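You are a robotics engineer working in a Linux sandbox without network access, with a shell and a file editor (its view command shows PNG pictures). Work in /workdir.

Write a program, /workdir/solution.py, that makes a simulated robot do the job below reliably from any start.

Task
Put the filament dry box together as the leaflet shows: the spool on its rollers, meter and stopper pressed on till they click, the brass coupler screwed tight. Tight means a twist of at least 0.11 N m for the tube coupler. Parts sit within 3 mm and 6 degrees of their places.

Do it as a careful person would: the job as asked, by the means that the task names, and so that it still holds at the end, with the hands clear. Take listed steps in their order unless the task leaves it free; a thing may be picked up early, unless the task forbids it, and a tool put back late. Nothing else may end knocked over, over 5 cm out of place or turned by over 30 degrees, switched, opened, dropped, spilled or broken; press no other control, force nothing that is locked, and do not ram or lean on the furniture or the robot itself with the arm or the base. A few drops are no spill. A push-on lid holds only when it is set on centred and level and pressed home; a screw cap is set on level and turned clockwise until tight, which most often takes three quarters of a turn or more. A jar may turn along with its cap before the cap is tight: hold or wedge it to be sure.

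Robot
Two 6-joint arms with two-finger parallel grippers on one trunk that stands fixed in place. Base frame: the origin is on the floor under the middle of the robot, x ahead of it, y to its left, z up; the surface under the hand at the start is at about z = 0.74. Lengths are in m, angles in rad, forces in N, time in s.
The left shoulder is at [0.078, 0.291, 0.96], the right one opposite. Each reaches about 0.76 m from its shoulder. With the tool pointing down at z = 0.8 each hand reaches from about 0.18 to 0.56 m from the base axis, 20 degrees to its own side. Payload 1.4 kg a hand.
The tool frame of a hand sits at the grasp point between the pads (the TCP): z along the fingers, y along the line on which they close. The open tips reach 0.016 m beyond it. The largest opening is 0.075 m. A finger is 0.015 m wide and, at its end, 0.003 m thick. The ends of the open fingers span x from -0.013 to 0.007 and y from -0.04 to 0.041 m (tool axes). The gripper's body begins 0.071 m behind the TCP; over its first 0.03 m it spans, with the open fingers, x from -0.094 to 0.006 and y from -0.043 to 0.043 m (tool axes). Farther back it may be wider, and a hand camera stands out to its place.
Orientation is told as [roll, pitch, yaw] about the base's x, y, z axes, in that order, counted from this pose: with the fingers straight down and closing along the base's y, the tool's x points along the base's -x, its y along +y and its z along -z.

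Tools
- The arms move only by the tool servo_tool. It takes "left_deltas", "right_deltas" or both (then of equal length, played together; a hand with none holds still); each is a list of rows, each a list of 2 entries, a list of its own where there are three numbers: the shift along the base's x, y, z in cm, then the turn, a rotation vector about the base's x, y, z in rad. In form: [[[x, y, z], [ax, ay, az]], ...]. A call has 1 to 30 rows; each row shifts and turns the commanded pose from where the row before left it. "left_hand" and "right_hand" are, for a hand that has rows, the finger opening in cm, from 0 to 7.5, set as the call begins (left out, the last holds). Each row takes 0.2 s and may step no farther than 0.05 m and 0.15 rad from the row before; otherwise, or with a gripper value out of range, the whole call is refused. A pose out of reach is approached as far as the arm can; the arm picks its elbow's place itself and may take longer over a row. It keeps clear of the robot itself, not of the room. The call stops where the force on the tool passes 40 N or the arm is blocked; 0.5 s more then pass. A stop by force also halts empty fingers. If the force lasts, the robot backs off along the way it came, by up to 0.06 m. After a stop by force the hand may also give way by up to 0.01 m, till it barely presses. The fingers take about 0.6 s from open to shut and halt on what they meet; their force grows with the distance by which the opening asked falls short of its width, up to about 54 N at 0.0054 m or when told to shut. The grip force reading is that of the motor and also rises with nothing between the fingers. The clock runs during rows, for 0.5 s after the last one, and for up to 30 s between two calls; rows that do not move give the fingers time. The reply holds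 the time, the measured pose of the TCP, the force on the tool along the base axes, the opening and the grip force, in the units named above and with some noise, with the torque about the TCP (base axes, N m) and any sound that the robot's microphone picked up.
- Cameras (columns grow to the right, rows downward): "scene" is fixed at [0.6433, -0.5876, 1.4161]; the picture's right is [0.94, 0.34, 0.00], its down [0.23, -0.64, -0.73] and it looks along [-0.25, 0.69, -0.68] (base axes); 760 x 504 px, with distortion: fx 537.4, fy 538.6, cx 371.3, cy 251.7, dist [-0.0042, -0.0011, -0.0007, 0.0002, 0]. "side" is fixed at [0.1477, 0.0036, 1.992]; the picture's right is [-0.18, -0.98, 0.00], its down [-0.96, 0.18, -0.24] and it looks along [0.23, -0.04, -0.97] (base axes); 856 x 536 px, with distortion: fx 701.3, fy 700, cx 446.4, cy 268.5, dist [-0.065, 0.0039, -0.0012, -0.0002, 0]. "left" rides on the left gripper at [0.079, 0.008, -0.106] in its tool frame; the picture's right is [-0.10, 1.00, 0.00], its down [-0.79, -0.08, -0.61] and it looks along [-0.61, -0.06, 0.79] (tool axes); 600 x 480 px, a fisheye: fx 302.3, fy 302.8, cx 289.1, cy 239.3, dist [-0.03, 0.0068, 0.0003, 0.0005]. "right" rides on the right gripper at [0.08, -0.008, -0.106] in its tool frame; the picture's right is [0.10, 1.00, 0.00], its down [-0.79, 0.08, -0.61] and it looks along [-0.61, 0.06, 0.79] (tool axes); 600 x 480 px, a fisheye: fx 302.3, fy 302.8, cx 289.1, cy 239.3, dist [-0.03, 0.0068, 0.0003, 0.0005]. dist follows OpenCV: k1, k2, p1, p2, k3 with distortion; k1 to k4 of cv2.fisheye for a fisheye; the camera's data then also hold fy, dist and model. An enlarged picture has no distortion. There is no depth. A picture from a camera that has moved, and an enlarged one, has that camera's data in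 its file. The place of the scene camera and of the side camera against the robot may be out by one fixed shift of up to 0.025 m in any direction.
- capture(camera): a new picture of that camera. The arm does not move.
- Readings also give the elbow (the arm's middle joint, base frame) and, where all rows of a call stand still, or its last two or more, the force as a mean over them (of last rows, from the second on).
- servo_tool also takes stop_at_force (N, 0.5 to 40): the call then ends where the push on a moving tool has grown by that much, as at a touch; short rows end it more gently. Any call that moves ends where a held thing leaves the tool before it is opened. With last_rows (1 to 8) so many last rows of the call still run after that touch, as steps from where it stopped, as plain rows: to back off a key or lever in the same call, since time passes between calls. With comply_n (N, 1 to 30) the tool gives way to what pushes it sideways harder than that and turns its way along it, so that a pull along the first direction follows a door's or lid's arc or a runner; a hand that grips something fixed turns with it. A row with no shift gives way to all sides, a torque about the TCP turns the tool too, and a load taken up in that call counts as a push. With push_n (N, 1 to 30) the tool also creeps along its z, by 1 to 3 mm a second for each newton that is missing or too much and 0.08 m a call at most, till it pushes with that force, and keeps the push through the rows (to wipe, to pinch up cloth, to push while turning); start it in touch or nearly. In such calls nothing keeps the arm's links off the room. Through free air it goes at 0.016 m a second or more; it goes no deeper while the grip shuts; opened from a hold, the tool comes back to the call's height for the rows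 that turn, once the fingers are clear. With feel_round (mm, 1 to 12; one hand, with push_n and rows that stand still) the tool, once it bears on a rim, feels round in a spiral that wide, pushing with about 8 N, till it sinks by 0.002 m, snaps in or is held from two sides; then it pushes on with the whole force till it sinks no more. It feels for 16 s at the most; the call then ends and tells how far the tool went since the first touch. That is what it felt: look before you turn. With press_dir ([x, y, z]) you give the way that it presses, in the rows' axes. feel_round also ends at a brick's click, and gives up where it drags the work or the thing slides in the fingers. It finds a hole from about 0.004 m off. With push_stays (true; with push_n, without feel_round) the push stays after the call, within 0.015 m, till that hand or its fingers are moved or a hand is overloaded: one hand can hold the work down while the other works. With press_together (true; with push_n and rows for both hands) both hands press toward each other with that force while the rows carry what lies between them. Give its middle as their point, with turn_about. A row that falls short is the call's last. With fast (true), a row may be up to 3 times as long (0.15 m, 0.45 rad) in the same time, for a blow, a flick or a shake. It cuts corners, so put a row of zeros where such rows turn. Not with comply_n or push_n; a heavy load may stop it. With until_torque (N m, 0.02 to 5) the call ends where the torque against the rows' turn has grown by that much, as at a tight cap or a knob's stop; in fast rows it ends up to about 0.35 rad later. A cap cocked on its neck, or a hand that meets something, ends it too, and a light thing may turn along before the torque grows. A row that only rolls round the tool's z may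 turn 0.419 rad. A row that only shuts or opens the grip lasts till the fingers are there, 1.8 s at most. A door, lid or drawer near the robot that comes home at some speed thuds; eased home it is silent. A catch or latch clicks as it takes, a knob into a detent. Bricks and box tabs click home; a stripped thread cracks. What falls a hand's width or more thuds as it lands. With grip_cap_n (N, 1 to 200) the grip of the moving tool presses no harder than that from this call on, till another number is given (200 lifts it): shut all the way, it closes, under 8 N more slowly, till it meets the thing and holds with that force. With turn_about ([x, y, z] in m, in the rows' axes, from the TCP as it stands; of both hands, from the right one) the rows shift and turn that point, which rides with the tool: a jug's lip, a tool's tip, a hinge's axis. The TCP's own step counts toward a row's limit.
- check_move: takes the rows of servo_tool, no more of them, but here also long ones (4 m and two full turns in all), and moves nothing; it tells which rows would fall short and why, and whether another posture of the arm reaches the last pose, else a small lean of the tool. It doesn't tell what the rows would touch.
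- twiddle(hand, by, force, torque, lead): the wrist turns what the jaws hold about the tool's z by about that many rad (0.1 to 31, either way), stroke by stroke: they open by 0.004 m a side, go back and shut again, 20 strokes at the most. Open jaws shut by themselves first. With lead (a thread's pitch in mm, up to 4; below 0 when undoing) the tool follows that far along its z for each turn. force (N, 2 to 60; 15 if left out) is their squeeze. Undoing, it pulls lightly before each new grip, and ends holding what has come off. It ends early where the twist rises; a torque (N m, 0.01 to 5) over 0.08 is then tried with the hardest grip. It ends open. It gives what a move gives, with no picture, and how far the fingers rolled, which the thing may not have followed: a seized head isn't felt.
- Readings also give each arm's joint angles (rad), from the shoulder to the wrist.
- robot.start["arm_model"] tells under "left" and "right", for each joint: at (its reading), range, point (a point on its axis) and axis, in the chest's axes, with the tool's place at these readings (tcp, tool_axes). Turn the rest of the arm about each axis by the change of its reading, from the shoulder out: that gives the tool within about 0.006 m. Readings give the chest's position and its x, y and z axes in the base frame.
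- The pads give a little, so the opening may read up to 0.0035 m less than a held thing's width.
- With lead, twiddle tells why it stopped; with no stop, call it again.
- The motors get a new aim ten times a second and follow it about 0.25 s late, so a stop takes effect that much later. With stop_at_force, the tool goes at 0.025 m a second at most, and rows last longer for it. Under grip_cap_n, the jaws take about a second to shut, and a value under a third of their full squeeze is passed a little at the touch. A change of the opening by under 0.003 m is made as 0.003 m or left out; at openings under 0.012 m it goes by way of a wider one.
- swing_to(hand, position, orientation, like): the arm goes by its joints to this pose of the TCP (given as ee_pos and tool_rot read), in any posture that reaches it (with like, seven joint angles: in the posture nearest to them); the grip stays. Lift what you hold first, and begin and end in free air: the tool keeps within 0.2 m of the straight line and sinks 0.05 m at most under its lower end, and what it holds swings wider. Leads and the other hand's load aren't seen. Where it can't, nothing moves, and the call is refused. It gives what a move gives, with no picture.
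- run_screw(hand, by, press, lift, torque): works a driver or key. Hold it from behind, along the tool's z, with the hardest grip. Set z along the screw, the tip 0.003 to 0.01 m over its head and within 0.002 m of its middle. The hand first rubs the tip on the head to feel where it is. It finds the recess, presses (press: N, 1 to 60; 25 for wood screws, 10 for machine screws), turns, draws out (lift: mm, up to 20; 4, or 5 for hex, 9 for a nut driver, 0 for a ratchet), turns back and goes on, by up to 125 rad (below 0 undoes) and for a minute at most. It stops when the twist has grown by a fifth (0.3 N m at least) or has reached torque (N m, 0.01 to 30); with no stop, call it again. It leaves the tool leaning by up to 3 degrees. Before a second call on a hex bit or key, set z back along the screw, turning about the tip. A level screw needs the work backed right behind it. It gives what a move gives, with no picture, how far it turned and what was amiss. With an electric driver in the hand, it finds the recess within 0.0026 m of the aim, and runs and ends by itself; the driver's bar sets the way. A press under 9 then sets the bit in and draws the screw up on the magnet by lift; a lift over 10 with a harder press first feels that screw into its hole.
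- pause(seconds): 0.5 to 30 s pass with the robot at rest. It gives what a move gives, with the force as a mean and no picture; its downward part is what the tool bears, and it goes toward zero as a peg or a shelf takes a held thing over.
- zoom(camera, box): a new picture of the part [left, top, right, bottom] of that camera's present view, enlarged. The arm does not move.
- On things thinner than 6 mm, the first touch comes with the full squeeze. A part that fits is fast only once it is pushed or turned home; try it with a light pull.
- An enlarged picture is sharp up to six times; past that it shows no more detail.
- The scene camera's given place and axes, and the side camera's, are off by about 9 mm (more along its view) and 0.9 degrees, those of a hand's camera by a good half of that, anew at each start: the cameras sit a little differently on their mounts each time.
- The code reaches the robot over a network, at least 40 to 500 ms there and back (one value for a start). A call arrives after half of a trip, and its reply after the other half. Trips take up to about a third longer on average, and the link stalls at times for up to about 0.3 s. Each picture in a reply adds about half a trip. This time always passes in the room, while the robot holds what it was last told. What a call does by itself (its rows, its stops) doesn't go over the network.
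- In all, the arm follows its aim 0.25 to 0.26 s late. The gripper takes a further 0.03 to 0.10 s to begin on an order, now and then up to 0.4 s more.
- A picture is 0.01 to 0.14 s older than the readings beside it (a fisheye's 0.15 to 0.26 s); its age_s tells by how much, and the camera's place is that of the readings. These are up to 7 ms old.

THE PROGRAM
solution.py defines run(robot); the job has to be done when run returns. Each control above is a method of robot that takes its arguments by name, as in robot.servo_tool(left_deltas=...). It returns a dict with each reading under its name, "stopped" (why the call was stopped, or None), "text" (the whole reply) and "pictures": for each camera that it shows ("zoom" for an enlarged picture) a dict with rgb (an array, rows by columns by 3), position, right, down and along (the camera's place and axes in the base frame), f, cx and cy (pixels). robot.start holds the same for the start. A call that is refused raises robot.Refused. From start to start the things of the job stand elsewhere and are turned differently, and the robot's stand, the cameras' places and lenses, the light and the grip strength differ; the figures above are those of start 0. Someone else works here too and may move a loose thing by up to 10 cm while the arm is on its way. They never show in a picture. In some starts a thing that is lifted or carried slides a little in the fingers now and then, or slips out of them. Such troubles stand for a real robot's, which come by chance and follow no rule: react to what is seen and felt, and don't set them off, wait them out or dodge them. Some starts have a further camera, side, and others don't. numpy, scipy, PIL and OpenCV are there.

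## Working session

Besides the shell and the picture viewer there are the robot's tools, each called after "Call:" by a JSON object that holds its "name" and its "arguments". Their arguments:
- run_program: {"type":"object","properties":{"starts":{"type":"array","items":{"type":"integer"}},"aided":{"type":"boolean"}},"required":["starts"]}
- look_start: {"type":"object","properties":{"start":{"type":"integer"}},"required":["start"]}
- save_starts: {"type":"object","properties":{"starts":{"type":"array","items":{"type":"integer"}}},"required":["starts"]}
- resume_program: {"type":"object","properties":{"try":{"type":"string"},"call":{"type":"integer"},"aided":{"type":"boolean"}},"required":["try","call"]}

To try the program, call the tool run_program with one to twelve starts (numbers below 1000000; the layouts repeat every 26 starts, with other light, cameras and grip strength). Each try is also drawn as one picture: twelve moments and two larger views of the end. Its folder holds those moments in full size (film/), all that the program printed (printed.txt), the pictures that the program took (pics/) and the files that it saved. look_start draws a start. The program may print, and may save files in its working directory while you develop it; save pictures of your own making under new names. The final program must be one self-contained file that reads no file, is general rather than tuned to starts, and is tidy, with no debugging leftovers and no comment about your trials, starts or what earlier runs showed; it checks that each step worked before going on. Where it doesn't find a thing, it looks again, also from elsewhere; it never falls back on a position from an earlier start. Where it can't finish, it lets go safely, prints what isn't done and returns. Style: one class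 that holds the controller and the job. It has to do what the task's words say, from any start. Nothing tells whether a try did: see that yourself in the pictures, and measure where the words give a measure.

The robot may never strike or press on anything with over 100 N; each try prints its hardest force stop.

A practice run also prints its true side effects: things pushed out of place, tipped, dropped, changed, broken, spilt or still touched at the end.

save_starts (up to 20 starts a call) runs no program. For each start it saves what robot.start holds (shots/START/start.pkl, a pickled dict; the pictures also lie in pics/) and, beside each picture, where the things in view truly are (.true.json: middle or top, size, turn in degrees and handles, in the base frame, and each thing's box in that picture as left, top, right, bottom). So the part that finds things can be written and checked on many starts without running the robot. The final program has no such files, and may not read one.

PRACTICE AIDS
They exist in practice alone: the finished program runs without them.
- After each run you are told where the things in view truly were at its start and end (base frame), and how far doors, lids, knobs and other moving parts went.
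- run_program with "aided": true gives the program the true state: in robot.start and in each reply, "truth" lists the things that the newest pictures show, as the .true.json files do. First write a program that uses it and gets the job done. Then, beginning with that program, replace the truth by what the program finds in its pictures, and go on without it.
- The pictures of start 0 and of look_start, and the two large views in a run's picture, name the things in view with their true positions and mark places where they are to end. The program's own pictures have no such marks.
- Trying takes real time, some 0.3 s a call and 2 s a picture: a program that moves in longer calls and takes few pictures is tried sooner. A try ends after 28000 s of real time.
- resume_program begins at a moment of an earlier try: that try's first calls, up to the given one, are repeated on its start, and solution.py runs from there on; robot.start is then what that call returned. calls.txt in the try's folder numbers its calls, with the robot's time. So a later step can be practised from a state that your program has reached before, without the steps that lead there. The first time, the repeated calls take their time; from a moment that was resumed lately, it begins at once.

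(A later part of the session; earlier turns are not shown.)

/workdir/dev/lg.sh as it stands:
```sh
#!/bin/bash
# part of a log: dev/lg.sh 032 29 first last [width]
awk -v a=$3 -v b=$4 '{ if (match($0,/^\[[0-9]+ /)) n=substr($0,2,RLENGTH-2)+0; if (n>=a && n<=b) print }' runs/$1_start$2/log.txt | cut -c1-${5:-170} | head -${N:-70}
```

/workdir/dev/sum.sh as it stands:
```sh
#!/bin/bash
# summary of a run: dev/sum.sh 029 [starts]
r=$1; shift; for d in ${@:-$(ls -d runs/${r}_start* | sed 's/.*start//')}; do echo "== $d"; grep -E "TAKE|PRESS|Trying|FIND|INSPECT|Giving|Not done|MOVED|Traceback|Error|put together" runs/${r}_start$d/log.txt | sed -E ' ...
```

Call:
{"name": "run_program", "arguments": {"starts": [55,40,30,39,47,61,63,33,44,45,53,60], "aided": true}}

```text
start 55: the program ran to its end; ended at 1881 s after 742 calls; force stops 0; side effects: none; picture: runs/034_start55/film.png
truly, at the start (base frame, m): roller base middle [0.506, 0.067, 0.76], turned 177.0 degrees; spool roller middle [0.375, -0.303, 0.753], turned -50.0 degrees; desiccant cartridge middle [0.431, -0.1, 0.775], turned 130.0 degrees; spool roller middle [0.352, -0.219, 0.758], turned 92.0 degrees; desiccant cartridge middle [0.363, 0.095, 0.775], turned -130.0 degrees; sample spool middle [0.441, -0.322, 0.791], turned 136.0 degrees; clear hood middle [0.474, 0.208, 0.829], turned -1.0 degrees; humidity meter middle [0.552, -0.052, 0.754], turned -154.0 degrees; outlet stopper middle [0.309, 0.048, 0.754], turned -5.0 degrees; tube coupler middle [0.397, 0.3, 0.752], turned 12.0 degrees; blue t-shirt middle [0.487, -0.501, 0.777], its own corners (two of the hem, then the upper outer ends) [[0.464, -0.53, 0.745], [0.474, -0.471, 0.745], [0.458, -0.412, 0.745], [0.534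, -0.546, 0.745]], the middle of its top edge [0.501, -0.475, 0.804], 19% lying open; shirt basket middle [0.48, -0.492, 0.77], turned -90.0 degrees; roller rest middle [0.369, -0.191, 0.752], turned -91.0 degrees; folded blue t-shirt middle [0.455, 0.445, 0.771], turned -89.0 degrees; folded blue t-shirt middle [0.465, 0.45, 0.75], turned -91.0 degrees; dry box kit board middle [0.447, 0.003, 0.743], turned -91.0 degrees
truly, at the end (base frame, m): roller base middle [0.509, 0.068, 0.76], turned 177.0 degrees; spool roller middle [0.546, 0.066, 0.768], turned 177.0 degrees; desiccant cartridge middle [0.588, 0.064, 0.783], turned 177.0 degrees; spool roller middle [0.473, 0.07, 0.768], turned 177.0 degrees; desiccant cartridge middle [0.432, 0.071, 0.783], turned 177.0 degrees; sample spool middle [0.509, 0.068, 0.825], turned -3.0 degrees; clear hood middle [0.428, 0.316, 0.814], turned -174.0 degrees; humidity meter middle [0.552, -0.052, 0.754], turned -154.0 degrees; outlet stopper middle [0.309, 0.048, 0.754], turned -5.0 degrees; tube coupler middle [0.397, 0.3, 0.752], turned 11.0 degrees; folded blue t-shirt middle [0.46, 0.457, 0.771], turned -95.0 degrees; folded blue t-shirt middle [0.465, 0.454, 0.75], turned -91.0 degrees; blue t-shirt middle [0.487, -0.502, 0.777], its own corners (two of the hem, then the upper outer ends) [[0.464, -0.53, 0.745], [0.474, -0.471, 0.745], [0.458, -0.412, 0.745], [0.534, -0.546, 0.745]], the middle of its top edge [0.501, -0.475, 0.804], 19% lying open; shirt basket middle [0.48, -0.492, 0.77], turned -90.0 degrees; roller rest middle [0.369, -0.188, 0.752], turned -92.0 degrees

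start 40: the program did not end by itself; ended at 115 s after 38 calls; force stops 0; side effects: none; picture: runs/034_start40/film.png
truly, at the start (base frame, m): roller base middle [0.418, 0.008, 0.76], turned -175.0 degrees; spool roller middle [0.307, -0.29, 0.753], turned 6.0 degrees; desiccant cartridge middle [0.273, 0.072, 0.775], turned -26.0 degrees; spool roller middle [0.228, -0.264, 0.755], turned 159.0 degrees; desiccant cartridge middle [0.403, 0.106, 0.775], turned -29.0 degrees; sample spool middle [0.441, -0.197, 0.809], turned -89.0 degrees; clear hood middle [0.392, 0.231, 0.829], turned 10.0 degrees; humidity meter middle [0.199, 0.22, 0.753], turned -8.0 degrees; outlet stopper middle [0.218, 0.02, 0.754], turned 31.0 degrees; tube coupler middle [0.271, 0.125, 0.755], turned 80.0 degrees; roller rest middle [0.286, -0.194, 0.752], turned -89.0 degrees; dry box kit board middle [0.357, 0.001, 0.743], turned -89.0 degrees; folded blue t-shirt middle [0.355, 0.445, 0.771], turned -89.0 degrees; folded blue t-shirt middle [0.365, 0.45, 0.75], turned -91.0 degrees; spool cradle middle [0.441, -0.197, 0.753], turned -89.0 degrees; dry box leaflet middle [0.677, 0.069, 0.873], turned -85.0 degrees
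truly, at the end (base frame, m): roller base middle [0.418, 0.008, 0.76], turned -175.0 degrees; spool roller middle [0.307, -0.29, 0.753], turned 6.0 degrees; desiccant cartridge middle [0.273, 0.072, 0.775], turned -26.0 degrees; spool roller middle [0.228, -0.264, 0.755], turned 159.0 degrees; desiccant cartridge middle [0.403, 0.106, 0.775], turned -29.0 degrees; sample spool middle [0.441, -0.197, 0.809], turned -89.0 degrees; clear hood middle [0.392, 0.231, 0.829], turned 10.0 degrees; humidity meter middle [0.199, 0.22, 0.753], turned -8.0 degrees; outlet stopper middle [0.218, 0.02, 0.754], turned 31.0 degrees; tube coupler middle [0.271, 0.125, 0.755], turned 80.0 degrees; folded blue t-shirt middle [0.355, 0.445, 0.771], turned -89.0 degrees; blue t-shirt middle [0.388, -0.499, 0.777], its own corners (two of the hem, then the upper outer ends) [[0.364, -0.528, 0.745], [0.375, -0.469, 0.745], [0.358, -0.41, 0.745], [0.434, -0.545, 0.745]], the middle of its top edge [0.402, -0.472, 0.804], 19% lying open; folded blue t-shirt middle [0.365, 0.45, 0.75], turned -91.0 degrees; shirt basket middle [0.38, -0.49, 0.77], turned -90.0 degrees; roller rest middle [0.286, -0.194, 0.752], turned -89.0 degrees; spool cradle middle [0.441, -0.197, 0.753], turned -89.0 degrees

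start 30: the program ran to its end; ended at 1464 s after 900 calls; force stops 0; side effects: none; picture: runs/034_start30/film.png
truly, at the start (base frame, m): roller base middle [0.486, 0.018, 0.76], turned -88.0 degrees; spool roller middle [0.472, -0.156, 0.756], turned -2.0 degrees; desiccant cartridge middle [0.583, -0.022, 0.775], turned -13.0 degrees; spool roller middle [0.445, -0.277, 0.753], turned 67.0 degrees; desiccant cartridge middle [0.33, 0.023, 0.775], turned -37.0 degrees; sample spool middle [0.542, -0.181, 0.809], turned -88.0 degrees; clear hood middle [0.475, 0.222, 0.829], turned 2.0 degrees; humidity meter middle [0.322, 0.285, 0.754], turned 134.0 degrees; outlet stopper middle [0.314, 0.134, 0.754], turned -88.0 degrees; tube coupler middle [0.385, 0.116, 0.755], turned 35.0 degrees; blue t-shirt middle [0.488, -0.499, 0.777], its own corners (two of the hem, then the upper outer ends) [[0.464, -0.528, 0.745], [0.475, -0.469, 0.745], [0.458, -0.41, 0.745], [0.534, -0.545, 0.745]], the middle of its top edge [0.502, -0.472, 0.804], 19% lying open; shirt basket middle [0.48, -0.49, 0.77], turned -90.0 degrees; dry box kit board middle [0.456, 0.017, 0.743], turned -88.0 degrees; roller rest middle [0.386, -0.181, 0.752], turned -88.0 degrees; folded blue t-shirt middle [0.455, 0.445, 0.771], turned -89.0 degrees; folded blue t-shirt middle [0.465, 0.449, 0.75], turned -91.0 degrees
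truly, at the end (base frame, m): roller base middle [0.487, 0.016, 0.76], turned -89.0 degrees; spool roller middle [0.488, -0.02, 0.768], turned -89.0 degrees; desiccant cartridge middle [0.489, -0.063, 0.783], turned -89.0 degrees; spool roller middle [0.487, 0.052, 0.768], turned 91.0 degrees; desiccant cartridge middle [0.486, 0.094, 0.783], turned -90.0 degrees; sample spool middle [0.485, 0.016, 0.825], turned 91.0 degrees; clear hood middle [0.486, 0.017, 0.837], turned 90.0 degrees; humidity meter middle [0.487, -0.045, 0.905], turned 90.0 degrees; outlet stopper middle [0.508, 0.063, 0.905], turned -160.0 degrees; tube coupler middle [0.47, 0.092, 0.906], turned 35.0 degrees; folded blue t-shirt middle [0.455, 0.445, 0.771], turned -89.0 degrees; folded blue t-shirt middle [0.465, 0.449, 0.75], turned -91.0 degrees; blue t-shirt middle [0.488, -0.499, 0.777], its own corners (two of the hem, then the upper outer ends) [[0.464, -0.528, 0.745], [0.475, -0.469, 0.745], [0.458, -0.41, 0.745], [0.534, -0.545, 0.745]], the middle of its top edge [0.502, -0.472, 0.804], 19% lying open; shirt basket middle [0.48, -0.49, 0.77], turned -90.0 degrees; roller rest middle [0.386, -0.181, 0.752], turned -88.0 degrees

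start 39: the program ran to its end; ended at 1680 s after 874 calls; force stops 0; side effects: none; picture: runs/034_start39/film.png
truly, at the start (base frame, m): roller base middle [0.437, 0.079, 0.76], turned 91.0 degrees; spool roller middle [0.418, -0.252, 0.754], turned -167.0 degrees; desiccant cartridge middle [0.548, 0.09, 0.775], turned 150.0 degrees; spool roller middle [0.287, -0.153, 0.758], turned -83.0 degrees; desiccant cartridge middle [0.295, 0.287, 0.775], turned -148.0 degrees; sample spool middle [0.49, -0.15, 0.809], turned -90.0 degrees; clear hood middle [0.435, 0.255, 0.829], turned 0.0 degrees; humidity meter middle [0.423, -0.092, 0.754], turned -92.0 degrees; outlet stopper middle [0.268, 0.009, 0.754], turned -7.0 degrees; tube coupler middle [0.249, 0.186, 0.752], turned -67.0 degrees; blue t-shirt middle [0.438, -0.449, 0.777], its own corners (two of the hem, then the upper outer ends) [[0.414, -0.478, 0.745], [0.425, -0.419, 0.745], [0.408, -0.36, 0.745], [0.484, -0.495, 0.745]], the middle of its top edge [0.452, -0.422, 0.804], 19% lying open; shirt basket middle [0.43, -0.44, 0.77], turned -90.0 degrees; folded blue t-shirt middle [0.405, 0.495, 0.771], turned -89.0 degrees; folded blue t-shirt middle [0.415, 0.5, 0.75], turned -91.0 degrees; roller rest middle [0.334, -0.145, 0.752], turned -90.0 degrees; dry box kit board middle [0.41, 0.05, 0.743], turned -90.0 degrees
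truly, at the end (base frame, m): roller base middle [0.435, 0.08, 0.76], turned 87.0 degrees; spool roller middle [0.436, 0.117, 0.768], turned 87.0 degrees; desiccant cartridge middle [0.431, 0.002, 0.783], turned 87.0 degrees; spool roller middle [0.433, 0.044, 0.768], turned 87.0 degrees; desiccant cartridge middle [0.437, 0.157, 0.783], turned -93.0 degrees; sample spool middle [0.433, 0.08, 0.825], turned -93.0 degrees; clear hood middle [0.435, 0.08, 0.837], turned -93.0 degrees; humidity meter middle [0.438, 0.141, 0.905], turned -93.0 degrees; outlet stopper middle [0.41, 0.035, 0.905], turned -97.0 degrees; tube coupler middle [0.446, 0.003, 0.906], turned -176.0 degrees; folded blue t-shirt middle [0.405, 0.495, 0.771], turned -89.0 degrees; folded blue t-shirt middle [0.415, 0.5, 0.75], turned -91.0 degrees; blue t-shirt middle [0.438, -0.449, 0.777], its own corners (two of the hem, then the upper outer ends) [[0.414, -0.478, 0.745], [0.425, -0.419, 0.745], [0.408, -0.36, 0.745], [0.484, -0.495, 0.745]], the middle of its top edge [0.452, -0.422, 0.804], 19% lying open; shirt basket middle [0.43, -0.44, 0.77], turned -90.0 degrees; roller rest middle [0.333, -0.145, 0.752], turned -90.0 degrees

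start 47: the program ran to its end; ended at 2108 s after 662 calls; force stops 0; side effects: none; picture: runs/034_start47/film.png
truly, at the start (base frame, m): roller base middle [0.44, -0.1, 0.76], turned -90.0 degrees; spool roller middle [0.399, -0.392, 0.753], turned -137.0 degrees; desiccant cartridge middle [0.556, -0.291, 0.775], turned 9.0 degrees; spool roller middle [0.341, -0.395, 0.754], turned -15.0 degrees; desiccant cartridge middle [0.527, -0.128, 0.775], turned 83.0 degrees; sample spool middle [0.49, -0.3, 0.809], turned -90.0 degrees; clear hood middle [0.435, 0.105, 0.829], turned 0.0 degrees; humidity meter middle [0.271, -0.029, 0.754], turned 150.0 degrees; outlet stopper middle [0.246, 0.089, 0.748], turned -123.0 degrees; tube coupler middle [0.457, 0.034, 0.755], turned -18.0 degrees; roller rest middle [0.334, -0.295, 0.752], turned -90.0 degrees; dry box kit board middle [0.41, -0.1, 0.743], turned -90.0 degrees; spool cradle middle [0.49, -0.3, 0.753], turned -90.0 degrees; folded blue t-shirt middle [0.405, 0.345, 0.771], turned -89.0 degrees; folded blue t-shirt middle [0.415, 0.35, 0.75], turned -91.0 degrees; dry box leaflet middle [0.705, -0.175, 0.873], turned -89.0 degrees
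truly, at the end (base frame, m): roller base middle [0.442, -0.099, 0.76], turned -90.0 degrees; spool roller middle [0.443, -0.136, 0.768], turned -90.0 degrees; desiccant cartridge middle [0.442, -0.021, 0.783], turned 90.0 degrees; spool roller middle [0.442, -0.063, 0.768], turned -90.0 degrees; desiccant cartridge middle [0.443, -0.177, 0.783], turned 91.0 degrees; sample spool middle [0.441, -0.099, 0.825], turned -90.0 degrees; clear hood middle [0.549, 0.218, 0.808], turned 32.0 degrees; humidity meter middle [0.271, -0.029, 0.754], turned 150.0 degrees; outlet stopper middle [0.246, 0.089, 0.748], turned -123.0 degrees; tube coupler middle [0.457, 0.034, 0.755], turned -18.0 degrees; blue t-shirt middle [0.438, -0.599, 0.777], its own corners (two of the hem, then the upper outer ends) [[0.414, -0.628, 0.745], [0.425, -0.569, 0.745], [0.408, -0.51, 0.745], [0.484, -0.645, 0.745]], the middle of its top edge [0.452, -0.572, 0.804], 19% lying open; shirt basket middle [0.43, -0.59, 0.77], turned -90.0 degrees; folded blue t-shirt middle [0.408, 0.346, 0.769], turned -87.0 degrees; folded blue t-shirt middle [0.415, 0.35, 0.75], turned -91.0 degrees; roller rest middle [0.334, -0.295, 0.752], turned -90.0 degrees; spool cradle middle [0.493, -0.299, 0.753], turned -90.0 degrees

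start 61: the program ran to its end; ended at 1643 s after 847 calls; force stops 0; side effects: none; picture: runs/034_start61/film.png
truly, at the start (base frame, m): roller base middle [0.563, 0.04, 0.76], turned -93.0 degrees; spool roller middle [0.434, -0.166, 0.759], turned -90.0 degrees; desiccant cartridge middle [0.655, -0.076, 0.775], turned -87.0 degrees; spool roller middle [0.435, -0.318, 0.75], turned 161.0 degrees; desiccant cartridge middle [0.423, -0.117, 0.775], turned -76.0 degrees; sample spool middle [0.58, -0.335, 0.795], turned -163.0 degrees; clear hood middle [0.52, 0.221, 0.829], turned -10.0 degrees; humidity meter middle [0.381, 0.063, 0.754], turned 11.0 degrees; outlet stopper middle [0.365, -0.018, 0.754], turned 45.0 degrees; tube coupler middle [0.365, 0.158, 0.755], turned 85.0 degrees; roller rest middle [0.434, -0.195, 0.752], turned -90.0 degrees; dry box kit board middle [0.51, 0.0, 0.743], turned -90.0 degrees; spool cradle middle [0.59, -0.2, 0.753], turned -90.0 degrees; folded blue t-shirt middle [0.505, 0.445, 0.771], turned -89.0 degrees; folded blue t-shirt middle [0.515, 0.449, 0.75], turned -91.0 degrees
truly, at the end (base frame, m): roller base middle [0.575, 0.034, 0.76], turned -98.0 degrees; spool roller middle [0.581, 0.07, 0.768], turned -98.0 degrees; desiccant cartridge middle [0.588, 0.112, 0.783], turned -99.0 degrees; spool roller middle [0.57, -0.002, 0.768], turned 82.0 degrees; desiccant cartridge middle [0.565, -0.043, 0.783], turned -99.0 degrees; sample spool middle [0.574, 0.035, 0.825], turned -98.0 degrees; clear hood middle [0.575, 0.034, 0.837], turned 81.0 degrees; humidity meter middle [0.566, -0.027, 0.905], turned 80.0 degrees; outlet stopper middle [0.604, 0.076, 0.905], turned 57.0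 degrees; tube coupler middle [0.571, 0.112, 0.906], turned 75.0 degrees; folded blue t-shirt middle [0.505, 0.445, 0.771], turned -89.0 degrees; folded blue t-shirt middle [0.515, 0.449, 0.75], turned -91.0 degrees; blue t-shirt middle [0.538, -0.502, 0.776], its own corners (two of the hem, then the upper outer ends) [[0.514, -0.53, 0.745], [0.525, -0.471, 0.745], [0.509, -0.412, 0.745], [0.584, -0.547, 0.745]], the middle of its top edge [0.552, -0.475, 0.804], 19% lying open; shirt basket middle [0.53, -0.492, 0.77], turned -90.0 degrees; roller rest middle [0.435, -0.196, 0.752], turned -90.0 degrees

start 63: the program did not end by itself; ended at 105 s after 39 calls; force stops 0; side effects: none; picture: runs/034_start63/film.png
truly, at the start (base frame, m): roller base middle [0.536, 0.006, 0.76], turned -85.0 degrees; spool roller middle [0.469, -0.174, 0.756], turned -164.0 degrees; desiccant cartridge middle [0.335, -0.005, 0.775], turned 146.0 degrees; spool roller middle [0.551, -0.318, 0.75], turned -119.0 degrees; desiccant cartridge middle [0.284, 0.133, 0.751], turned 44.0 degrees; sample spool middle [0.537, -0.19, 0.809], turned -91.0 degrees; clear hood middle [0.492, 0.217, 0.829], turned -1.0 degrees; humidity meter middle [0.301, -0.083, 0.752], turned 133.0 degrees; outlet stopper middle [0.296, -0.181, 0.748], turned -84.0 degrees; tube coupler middle [0.377, 0.293, 0.755], turned -80.0 degrees; blue t-shirt middle [0.488, -0.499, 0.777], its own corners (two of the hem, then the upper outer ends) [[0.464, -0.528, 0.745], [0.475, -0.469, 0.745], [0.458, -0.41, 0.745], [0.534, -0.545, 0.745]], the middle of its top edge [0.502, -0.472, 0.804], 19% lying open; shirt basket middle [0.48, -0.49, 0.77], turned -90.0 degrees; dry box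 kit board middle [0.462, 0.012, 0.743], turned -91.0 degrees; folded blue t-shirt middle [0.455, 0.445, 0.771], turned -89.0 degrees; folded blue t-shirt middle [0.465, 0.449, 0.75], turned -91.0 degrees; roller rest middle [0.381, -0.181, 0.752], turned -91.0 degrees
truly, at the end (base frame, m): roller base middle [0.536, 0.006, 0.76], turned -85.0 degrees; spool roller middle [0.469, -0.174, 0.756], turned -164.0 degrees; desiccant cartridge middle [0.335, -0.005, 0.775], turned 146.0 degrees; spool roller middle [0.551, -0.318, 0.75], turned -119.0 degrees; desiccant cartridge middle [0.284, 0.133, 0.751], turned 44.0 degrees; sample spool middle [0.537, -0.19, 0.809], turned -91.0 degrees; clear hood middle [0.492, 0.217, 0.829], turned -1.0 degrees; humidity meter middle [0.301, -0.083, 0.752], turned 133.0 degrees; outlet stopper middle [0.296, -0.181, 0.748], turned -84.0 degrees; tube coupler middle [0.377, 0.293, 0.755], turned -80.0 degrees; folded blue t-shirt middle [0.455, 0.445, 0.771], turned -89.0 degrees; folded blue t-shirt middle [0.465, 0.449, 0.75], turned -91.0 degrees; blue t-shirt middle [0.488, -0.499, 0.777], its own corners (two of the hem, then the upper outer ends) [[0.464, -0.528, 0.745], [0.475, -0.469, 0.745], [0.458, -0.41, 0.745], [0.534, -0.545, 0.745]], the middle of its top edge [0.502, -0.472, 0.804], 19% lying open; shirt basket middle [0.48, -0.49, 0.77], turned -90.0 degrees; roller rest middle [0.381, -0.181, 0.752], turned -91.0 degrees

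start 33: the program did not end by itself; ended at 103 s after 38 calls; force stops 0; side effects: none; picture: runs/034_start33/film.png
truly, at the start (base frame, m): roller base middle [0.485, 0.049, 0.76], turned -88.0 degrees; spool roller middle [0.453, -0.257, 0.754], turned -7.0 degrees; desiccant cartridge middle [0.335, 0.003, 0.775], turned 109.0 degrees; spool roller middle [0.344, -0.143, 0.758], turned -99.0 degrees; desiccant cartridge middle [0.388, -0.059, 0.775], turned -153.0 degrees; sample spool middle [0.544, -0.285, 0.794], turned 176.0 degrees; clear hood middle [0.499, 0.232, 0.829], turned 178.0 degrees; humidity meter middle [0.352, 0.25, 0.754], turned 110.0 degrees; outlet stopper middle [0.564, -0.068, 0.754], turned -88.0 degrees; tube coupler middle [0.574, 0.093, 0.755], turned -131.0 degrees; blue t-shirt middle [0.487, -0.454, 0.776], its own corners (two of the hem, then the upper outer ends) [[0.463, -0.482, 0.745], [0.474, -0.423, 0.745], [0.459, -0.364, 0.745], [0.533, -0.5, 0.745]], the middle of its top edge [0.502, -0.427, 0.803], 19% lying open; dry box kit board middle [0.455, 0.048, 0.743], turned -88.0 degrees; shirt basket middle [0.479, -0.444, 0.77], turned -90.0 degrees; roller rest middle [0.387, -0.15, 0.752], turned -88.0 degrees
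truly, at the end (base frame, m): roller base middle [0.485, 0.049, 0.76], turned -88.0 degrees; spool roller middle [0.453, -0.257, 0.754], turned -7.0 degrees; desiccant cartridge middle [0.335, 0.003, 0.775], turned 109.0 degrees; spool roller middle [0.344, -0.143, 0.758], turned -99.0 degrees; desiccant cartridge middle [0.388, -0.059, 0.775], turned -153.0 degrees; sample spool middle [0.544, -0.285, 0.794], turned 176.0 degrees; clear hood middle [0.499, 0.232, 0.829], turned 178.0 degrees; humidity meter middle [0.352, 0.25, 0.754], turned 110.0 degrees; outlet stopper middle [0.564, -0.068, 0.754], turned -88.0 degrees; tube coupler middle [0.574, 0.093, 0.755], turned -131.0 degrees; folded blue t-shirt middle [0.455, 0.495, 0.771], turned -89.0 degrees; folded blue t-shirt middle [0.465, 0.499, 0.75], turned -91.0 degrees; blue t-shirt middle [0.487, -0.454, 0.776], its own corners (two of the hem, then the upper outer ends) [[0.463, -0.482, 0.745], [0.474, -0.423, 0.745], [0.459, -0.364, 0.745], [0.533, -0.5, 0.745]], the middle of its top edge [0.502, -0.427, 0.803], 19% lying open; shirt basket middle [0.479, -0.444, 0.77], turned -90.0 degrees; roller rest middle [0.387, -0.15, 0.752], turned -88.0 degrees

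start 44: the program ran to its end; ended at 1396 s after 704 calls; force stops 0; side effects: none; picture: runs/034_start44/film.png
truly, at the start (base frame, m): roller base middle [0.402, 0.027, 0.76], turned 175.0 degrees; spool roller middle [0.351, -0.209, 0.756], turned -4.0 degrees; desiccant cartridge middle [0.261, -0.117, 0.775], turned 136.0 degrees; spool roller middle [0.235, -0.319, 0.754], turned -3.0 degrees; desiccant cartridge middle [0.246, 0.076, 0.775], turned 35.0 degrees; sample spool middle [0.423, -0.366, 0.8], turned 85.0 degrees; clear hood middle [0.376, 0.171, 0.829], turned -2.0 degrees; humidity meter middle [0.221, 0.158, 0.754], turned 165.0 degrees; outlet stopper middle [0.433, 0.237, 0.754], turned -61.0 degrees; tube coupler middle [0.221, 0.231, 0.755], turned 73.0 degrees; dry box kit board middle [0.345, -0.033, 0.743], turned -92.0 degrees; folded blue t-shirt middle [0.355, 0.395, 0.771], turned -89.0 degrees; folded blue t-shirt middle [0.365, 0.4, 0.75], turned -91.0 degrees; roller rest middle [0.264, -0.226, 0.752], turned -92.0 degrees; spool cradle middle [0.42, -0.236, 0.753], turned -92.0 degrees; dry box leaflet middle [0.678, -0.028, 0.873], turned -82.0 degrees
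truly, at the end (base frame, m): roller base middle [0.4, 0.023, 0.76], turned 173.0 degrees; spool roller middle [0.364, 0.028, 0.768], turned -7.0 degrees; desiccant cartridge middle [0.323, 0.033, 0.783], turned -6.0 degrees; spool roller middle [0.436, 0.019, 0.768], turned -7.0 degrees; desiccant cartridge middle [0.478, 0.013, 0.783], turned -7.0 degrees; sample spool middle [0.4, 0.022, 0.825], turned 173.0 degrees; clear hood middle [0.4, 0.023, 0.837], turned -7.0 degrees; humidity meter middle [0.338, 0.031, 0.905], turned -6.0 degrees; outlet stopper middle [0.443, -0.004, 0.905], turned 54.0 degrees; tube coupler middle [0.477, 0.029, 0.906], turned -173.0 degrees; folded blue t-shirt middle [0.355, 0.395, 0.771], turned -89.0 degrees; blue t-shirt middle [0.388, -0.552, 0.776], its own corners (two of the hem, then the upper outer ends) [[0.364, -0.581, 0.745], [0.375, -0.522, 0.745], [0.359, -0.462, 0.745], [0.434, -0.598, 0.745]], the middle of its top edge [0.402, -0.526, 0.804], 19% lying open; folded blue t-shirt middle [0.365, 0.4, 0.75], turned -91.0 degrees; shirt basket middle [0.38, -0.543, 0.77], turned -91.0 degrees; roller rest middle [0.263, -0.227, 0.752], turned -92.0 degrees; spool cradle middle [0.419, -0.236, 0.753], turned -92.0 degrees

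start 45: the program ran to its end; ended at 1334 s after 670 calls; force stops 0; side effects: none; picture: runs/034_start45/film.png
truly, at the start (base frame, m): roller base middle [0.385, -0.014, 0.76], turned -76.0 degrees; spool roller middle [0.284, -0.216, 0.759], turned -90.0 degrees; desiccant cartridge middle [0.5, 0.052, 0.775], turned 99.0 degrees; spool roller middle [0.284, -0.276, 0.759], turned -90.0 degrees; desiccant cartridge middle [0.483, -0.123, 0.775], turned -1.0 degrees; sample spool middle [0.366, -0.37, 0.8], turned -90.0 degrees; clear hood middle [0.385, 0.155, 0.829], turned 0.0 degrees; humidity meter middle [0.205, -0.308, 0.753], turned 30.0 degrees; outlet stopper middle [0.366, 0.233, 0.754], turned -3.0 degrees; tube coupler middle [0.314, 0.242, 0.753], turned 152.0 degrees; dry box kit board middle [0.36, -0.05, 0.743], turned -90.0 degrees; roller rest middle [0.284, -0.245, 0.752], turned -90.0 degrees; spool cradle middle [0.44, -0.25, 0.753], turned -90.0 degrees; folded blue t-shirt middle [0.355, 0.395, 0.771], turned -89.0 degrees; folded blue t-shirt middle [0.365, 0.399, 0.75], turned -91.0 degrees; dry box leaflet middle [0.683, 0.0, 0.873], turned -85.0 degrees
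truly, at the end (base frame, m): roller base middle [0.386, -0.013, 0.76], turned -78.0 degrees; spool roller middle [0.378, 0.023, 0.768], turned -78.0 degrees; desiccant cartridge middle [0.403, -0.088, 0.783], turned 102.0 degrees; spool roller middle [0.394, -0.048, 0.768], turned -78.0 degrees; desiccant cartridge middle [0.37, 0.064, 0.783], turned 102.0 degrees; sample spool middle [0.386, -0.013, 0.825], turned 102.0 degrees; clear hood middle [0.386, -0.012, 0.837], turned 102.0 degrees; humidity meter middle [0.399, -0.073, 0.905], turned 99.0 degrees; outlet stopper middle [0.398, 0.037, 0.905], turned -169.0 degrees; tube coupler middle [0.355, 0.059, 0.906], turned 106.0 degrees; blue t-shirt middle [0.388, -0.554, 0.776], its own corners (two of the hem, then the upper outer ends) [[0.364, -0.583, 0.745], [0.374, -0.524, 0.745], [0.358, -0.465, 0.745], [0.434, -0.599, 0.745]], the middle of its top edge [0.402, -0.527, 0.803], 19% lying open; folded blue t-shirt middle [0.355, 0.395, 0.771], turned -89.0 degrees; shirt basket middle [0.38, -0.545, 0.77], turned -90.0 degrees; folded blue t-shirt middle [0.365, 0.399, 0.75], turned -91.0 degrees; roller rest middle [0.284, -0.246, 0.752], turned -90.0 degrees; spool cradle middle [0.44, -0.25, 0.753], turned -90.0 degrees

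start 53: the program ran to its end; ended at 1161 s after 703 calls; force stops 0; side effects: none; picture: runs/034_start53/film.png
truly, at the start (base frame, m): roller base middle [0.443, 0.008, 0.76], turned -89.0 degrees; spool roller middle [0.35, -0.192, 0.758], turned 84.0 degrees; desiccant cartridge middle [0.535, -0.031, 0.775], turned -39.0 degrees; spool roller middle [0.363, -0.267, 0.756], turned -100.0 degrees; desiccant cartridge middle [0.218, -0.053, 0.751], turned 44.0 degrees; sample spool middle [0.451, -0.317, 0.8], turned 51.0 degrees; clear hood middle [0.464, 0.2, 0.829], turned -4.0 degrees; humidity meter middle [0.283, 0.122, 0.754], turned -3.0 degrees; outlet stopper middle [0.53, 0.104, 0.754], turned -149.0 degrees; tube coupler middle [0.292, 0.018, 0.755], turned -153.0 degrees; dry box kit board middle [0.413, 0.008, 0.743], turned -89.0 degrees; roller rest middle [0.34, -0.189, 0.752], turned -90.0 degrees; folded blue t-shirt middle [0.405, 0.445, 0.771], turned -89.0 degrees; spool cradle middle [0.497, -0.182, 0.753], turned -89.0 degrees; folded blue t-shirt middle [0.415, 0.449, 0.75], turned -91.0 degrees
truly, at the end (base frame, m): roller base middle [0.445, 0.008, 0.76], turned -91.0 degrees; spool roller middle [0.447, 0.044, 0.768], turned 89.0 degrees; desiccant cartridge middle [0.445, -0.07, 0.783], turned -92.0 degrees; spool roller middle [0.446, -0.029, 0.768], turned -91.0 degrees; desiccant cartridge middle [0.447, 0.085, 0.783], turned -91.0 degrees; sample spool middle [0.444, 0.008, 0.825], turned 89.0 degrees; clear hood middle [0.445, 0.008, 0.837], turned 89.0 degrees; humidity meter middle [0.444, -0.054, 0.905], turned 89.0 degrees; outlet stopper middle [0.468, 0.053, 0.905], turned -155.0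 degrees; tube coupler middle [0.431, 0.084, 0.906], turned -163.0 degrees; folded blue t-shirt middle [0.405, 0.445, 0.771], turned -89.0 degrees; folded blue t-shirt middle [0.415, 0.449, 0.75], turned -91.0 degrees; blue t-shirt middle [0.437, -0.502, 0.777], its own corners (two of the hem, then the upper outer ends) [[0.414, -0.531, 0.745], [0.424, -0.472, 0.745], [0.408, -0.412, 0.745], [0.483, -0.547, 0.745]], the middle of its top edge [0.451, -0.475, 0.804], 19% lying open; shirt basket middle [0.43, -0.493, 0.77], turned -90.0 degrees; roller rest middle [0.341, -0.189, 0.752], turned -90.0 degrees

start 60: the program ran to its end; ended at 1270 s after 696 calls; force stops 0; side effects: none; picture: runs/034_start60/film.png
truly, at the start (base frame, m): roller base middle [0.385, -0.045, 0.76], turned -88.0 degrees; spool roller middle [0.343, -0.349, 0.753], turned -151.0 degrees; desiccant cartridge middle [0.474, -0.018, 0.775], turned -100.0 degrees; spool roller middle [0.278, -0.387, 0.751], turned 101.0 degrees; desiccant cartridge middle [0.537, -0.189, 0.762], turned 172.0 degrees; sample spool middle [0.433, -0.364, 0.8], turned -79.0 degrees; clear hood middle [0.352, 0.199, 0.829], turned -175.0 degrees; humidity meter middle [0.195, -0.172, 0.752], turned -43.0 degrees; outlet stopper middle [0.184, 0.027, 0.748], turned 101.0 degrees; tube coupler middle [0.219, 0.211, 0.755], turned -39.0 degrees; roller rest middle [0.284, -0.243, 0.752], turned -88.0 degrees; dry box kit board middle [0.355, -0.046, 0.743], turned -88.0 degrees; spool cradle middle [0.44, -0.244, 0.753], turned -88.0 degrees; folded blue t-shirt middle [0.355, 0.395, 0.771], turned -89.0 degrees; folded blue t-shirt middle [0.365, 0.4, 0.75], turned -91.0 degrees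; dry box leaflet middle [0.676, -0.023, 0.873], turned -98.0 degrees
truly, at the end (base frame, m): roller base middle [0.388, -0.047, 0.76], turned -89.0 degrees; spool roller middle [0.389, -0.084, 0.768], turned -89.0 degrees; desiccant cartridge middle [0.391, -0.125, 0.783], turned -89.0 degrees; spool roller middle [0.387, -0.011, 0.768], turned 91.0 degrees; desiccant cartridge middle [0.387, 0.031, 0.783], turned -89.0 degrees; sample spool middle [0.386, -0.047, 0.825], turned 91.0 degrees; clear hood middle [0.388, -0.048, 0.837], turned -89.0 degrees; humidity meter middle [0.387, 0.014, 0.905], turned -89.0 degrees; outlet stopper middle [0.367, -0.094, 0.905], turned -168.0 degrees; tube coupler middle [0.405, -0.123, 0.906], turned -78.0 degrees; blue t-shirt middle [0.388, -0.552, 0.777], its own corners (two of the hem, then the upper outer ends) [[0.364, -0.58, 0.745], [0.375, -0.521, 0.745], [0.359, -0.462, 0.745], [0.434, -0.598, 0.745]], the middle of its top edge [0.402, -0.525, 0.804], 19% lying open; folded blue t-shirt middle [0.355, 0.395, 0.771], turned -89.0 degrees; shirt basket middle [0.38, -0.542, 0.77], turned -90.0 degrees; folded blue t-shirt middle [0.365, 0.4, 0.75], turned -91.0 degrees; roller rest middle [0.284, -0.243, 0.752], turned -88.0 degrees; spool cradle middle [0.441, -0.244, 0.753], turned -88.0 degrees
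```

```bash
cd /workdir; free -m | head -2; for s in 40 63 33; do echo "-- $s"; tail -3 runs/034_start$s/log.txt | cut -c1-200; cat runs/034_start$s/printed.txt | tail -3 | cut -c1-300; ls runs/034_start$s | paste -sd' '; done; cat /sys/fs/cgroup/memory.max /sys/fs/cgroup/memory.events 2>/dev/null; W=2200 dev/sum.sh 034 55 47
```

```text
               total        used        free      shared  buff/cache   available
Mem:            3984         344        3682          13         163        3640
-- 40
    cand stopper 1 levels 2s [(71, 111, [212, 22, 756]), (62, 98, [212, 22, 754]), (61, 98, [212, 22, 755])]
    cand coupler 1 levels 3s [(40, 69, [265, 128, 755]), (23, 42, [262, 126, 760]), (21, 40, [262, 128, 760])]
    cand roller 1 levels 2s [(56, 96, [302, -288, 756]), (55, 94, [223, -263, 761]), (56, 87, [302, -288, 756])]
calls.txt film film.png loaded.py log.txt pics printed.txt solution.py
-- 63
[22 56s]   fingers left 0.64 [ 4.6  2.4 -2.3 -7.7 -0.9  2. ]
[25 65s]   fingers left 0.74 [ 4.7  2.3 -2.3 -9.3 -1.6  2.1]
    cand hood 1 levels 3s [(35, 78, [483, 218, 745]), (28, 70, [484, 219, 743]), (5, 38, [484, 222, 744])]
calls.txt film film.png loaded.py log.txt pics printed.txt solution.py
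-- 33
    cand meter 1 levels 2s [(64, 106, [356, 251, 755]), (58, 96, [357, 251, 755]), (53, 86, [356, 251, 755])]
    cand stopper 1 levels 10s [(77, 115, [572, -66, 752]), (64, 98, [573, -66, 751]), (64, 97, [572, -66, 750])]
    cand coupler 1 levels 3s [(46, 76, [581, 96, 752]), (42, 65, [583, 97, 749]), (39, 63, [583, 96, 749])]
calls.txt film film.png loaded.py log.txt pics printed.txt solution.py
== 55
39 rol1 R 0.94/23|70 spool R 4.21/7 to board|83 MOVED rolto [ 392. -332.  751.]|94 rol2 R 1.29/30|!! the rol2 is not where it was.|97 FIND rol2 [ 374.  -296.2  757.3]|106 rol2 R 1.56/9|175 car1 L 0.00/1|206 car2 L 1.60/30|272 INSP*|278 spool L 0.07/4|316 INSPECT ['spool']|325 spool L 0.13/14|357 INSP*|362 hood L 3.42/0 to board|383 hood L 1.42/45|!! the hood slipped out of the fingers.|395 FIND hood [439.  223.  886.2]|!! the hood was not found.|438 FIND hood [439.  223.  886.2]|!! the hood was not found.|480 FIND hood [439.  223.  886.2]|!! the hood was not found.|522 FIND hood [439.  223.  886.2]|!! the hood was not found.|565 FIND hood [439.  223.  886.2]|!! the hood was not found.|607 FIND hood [439.  223.  886.2]|!! the hood was not found.|652 FIND hood [439.  223.  886.2]|!! the hood was not found.|694 FIND hood [439.  223.  886.2]|!! the hood was not found.|Giving up: the hood could not be fitted.|Not done: hood, stopper, meter, coupler.
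== 47
41 rol1 R 0.24/17|78 rol2 R 0.13/8|116 car1 R 0.24/19|149 car2 R 1.80/19|191 INSP*|197 spool R 0.00/1|234 INSP*|239 hood R 1.03/35|!! the hood slipped out of the fingers.|254 FIND hood [468.  146.3 909.9]|!! the hood was not found.|300 FIND hood [468.  146.3 909.9]|!! the hood was not found.|346 FIND hood [468.  146.3 909.9]|!! the hood was not found.|390 FIND hood [468.  146.3 909.9]|!! the hood was not found.|434 FIND hood [468.  146.3 909.9]|!! the hood was not found.|480 FIND hood [468.  146.3 909.9]|!! the hood was not found.|527 FIND hood [468.  146.3 909.9]|!! the hood was not found.|572 FIND hood [468.  146.3 909.9]|!! the hood was not found.|616 FIND hood [468.  146.3 909.9]|!! the hood was not found.|Giving up: the hood could not be fitted.|Not done: hood, stopper, meter, coupler.
```

```bash
cd /workdir && ls && ls runs | tail -20 && wc -l src/* && dev/lg.sh 034 55 380 397 220
```

```text
bak
dev
pics
runs
shots
solution.py
src
start0
states
tmp
032_start38
032_start49
032_start62
032_start68
033_start29
033_start38
033_start48
033_start68
034_start30
034_start33
034_start39
034_start40
034_start44
034_start45
034_start47
034_start53
034_start55
034_start60
034_start61
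034_start63
   145 src/a_geometry.py
   253 src/b_fit.py
    85 src/c_models.py
   218 src/d_arms.py
   170 src/e_kinds.py
   174 src/f_search.py
   349 src/g_control.py
   238 src/h_survey.py
   326 src/i_hands.py
   284 src/j_job.py
  2242 total
[383 749s]   refit hood sup 0.48 seen 0.49 moved [ 1.  -0.7  0.6 -1.1 -1.4 -3.9]
[383 749s] TAKE hood left cost 1.42 width 44 tilt 45 to base
[386 762s]   refit hood sup 0.54 seen 0.40 moved [-5.8 -3.3  0.2  5.4  4.6  0.1]
[388 766s]   settle [ 0.7 -2.2  1.4] -> [ 0.1  0.5 -0.5  3.1 -6.5  2.2] 1 steps
[390 768s]   refit hood sup 0.64 seen 0.24 moved [-0.8  0.5 -0.7 -2.1 -1.6 -1. ]
[390 768s]   settle [-0.7  1.2 -0.1] -> [-0.7  1.2 -0.1  2.8 -6.3 -2.5] 0 steps
[393 772s]   hold open 45.0 sup 0.20 seen 0.22 moved [0. 0. 0. 0. 0. 0.]
[394 778s]   !! ['stopped in row 6 (left hand): the held thing left the tool.']
Trying again: the hood slipped out of the fingers.
[395 779s] FIND hood [439.  223.  886.2]
    cand hood 1 levels 2s [(6, 19, [478, 128, 754]), (5, 18, [512, 119, 733]), (5, 17, [408, 155, 746])]
    cand hood 6 levels 3s [(6, 19, [478, 128, 754]), (5, 18, [512, 119, 733]), (5, 17, [408, 155, 746])]
    cand hood 1 levels 3s [(6, 22, [611, -22, 742]), (5, 22, [573, 0, 747]), (4, 20, [585, 1, 740])]
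    cand hood 6 levels 3s [(6, 22, [611, -22, 742]), (5, 22, [573, 0, 747]), (4, 20, [585, 1, 740])]
    cand hood 1 levels 3s [(5, 23, [602, -58, 744]), (3, 22, [588, -6, 742]), (4, 21, [587, -68, 743])]
    cand hood 6 levels 4s [(5, 23, [602, -58, 744]), (3, 22, [588, -6, 742]), (4, 21, [587, -68, 743])]
Trying again: the hood was not found.
```

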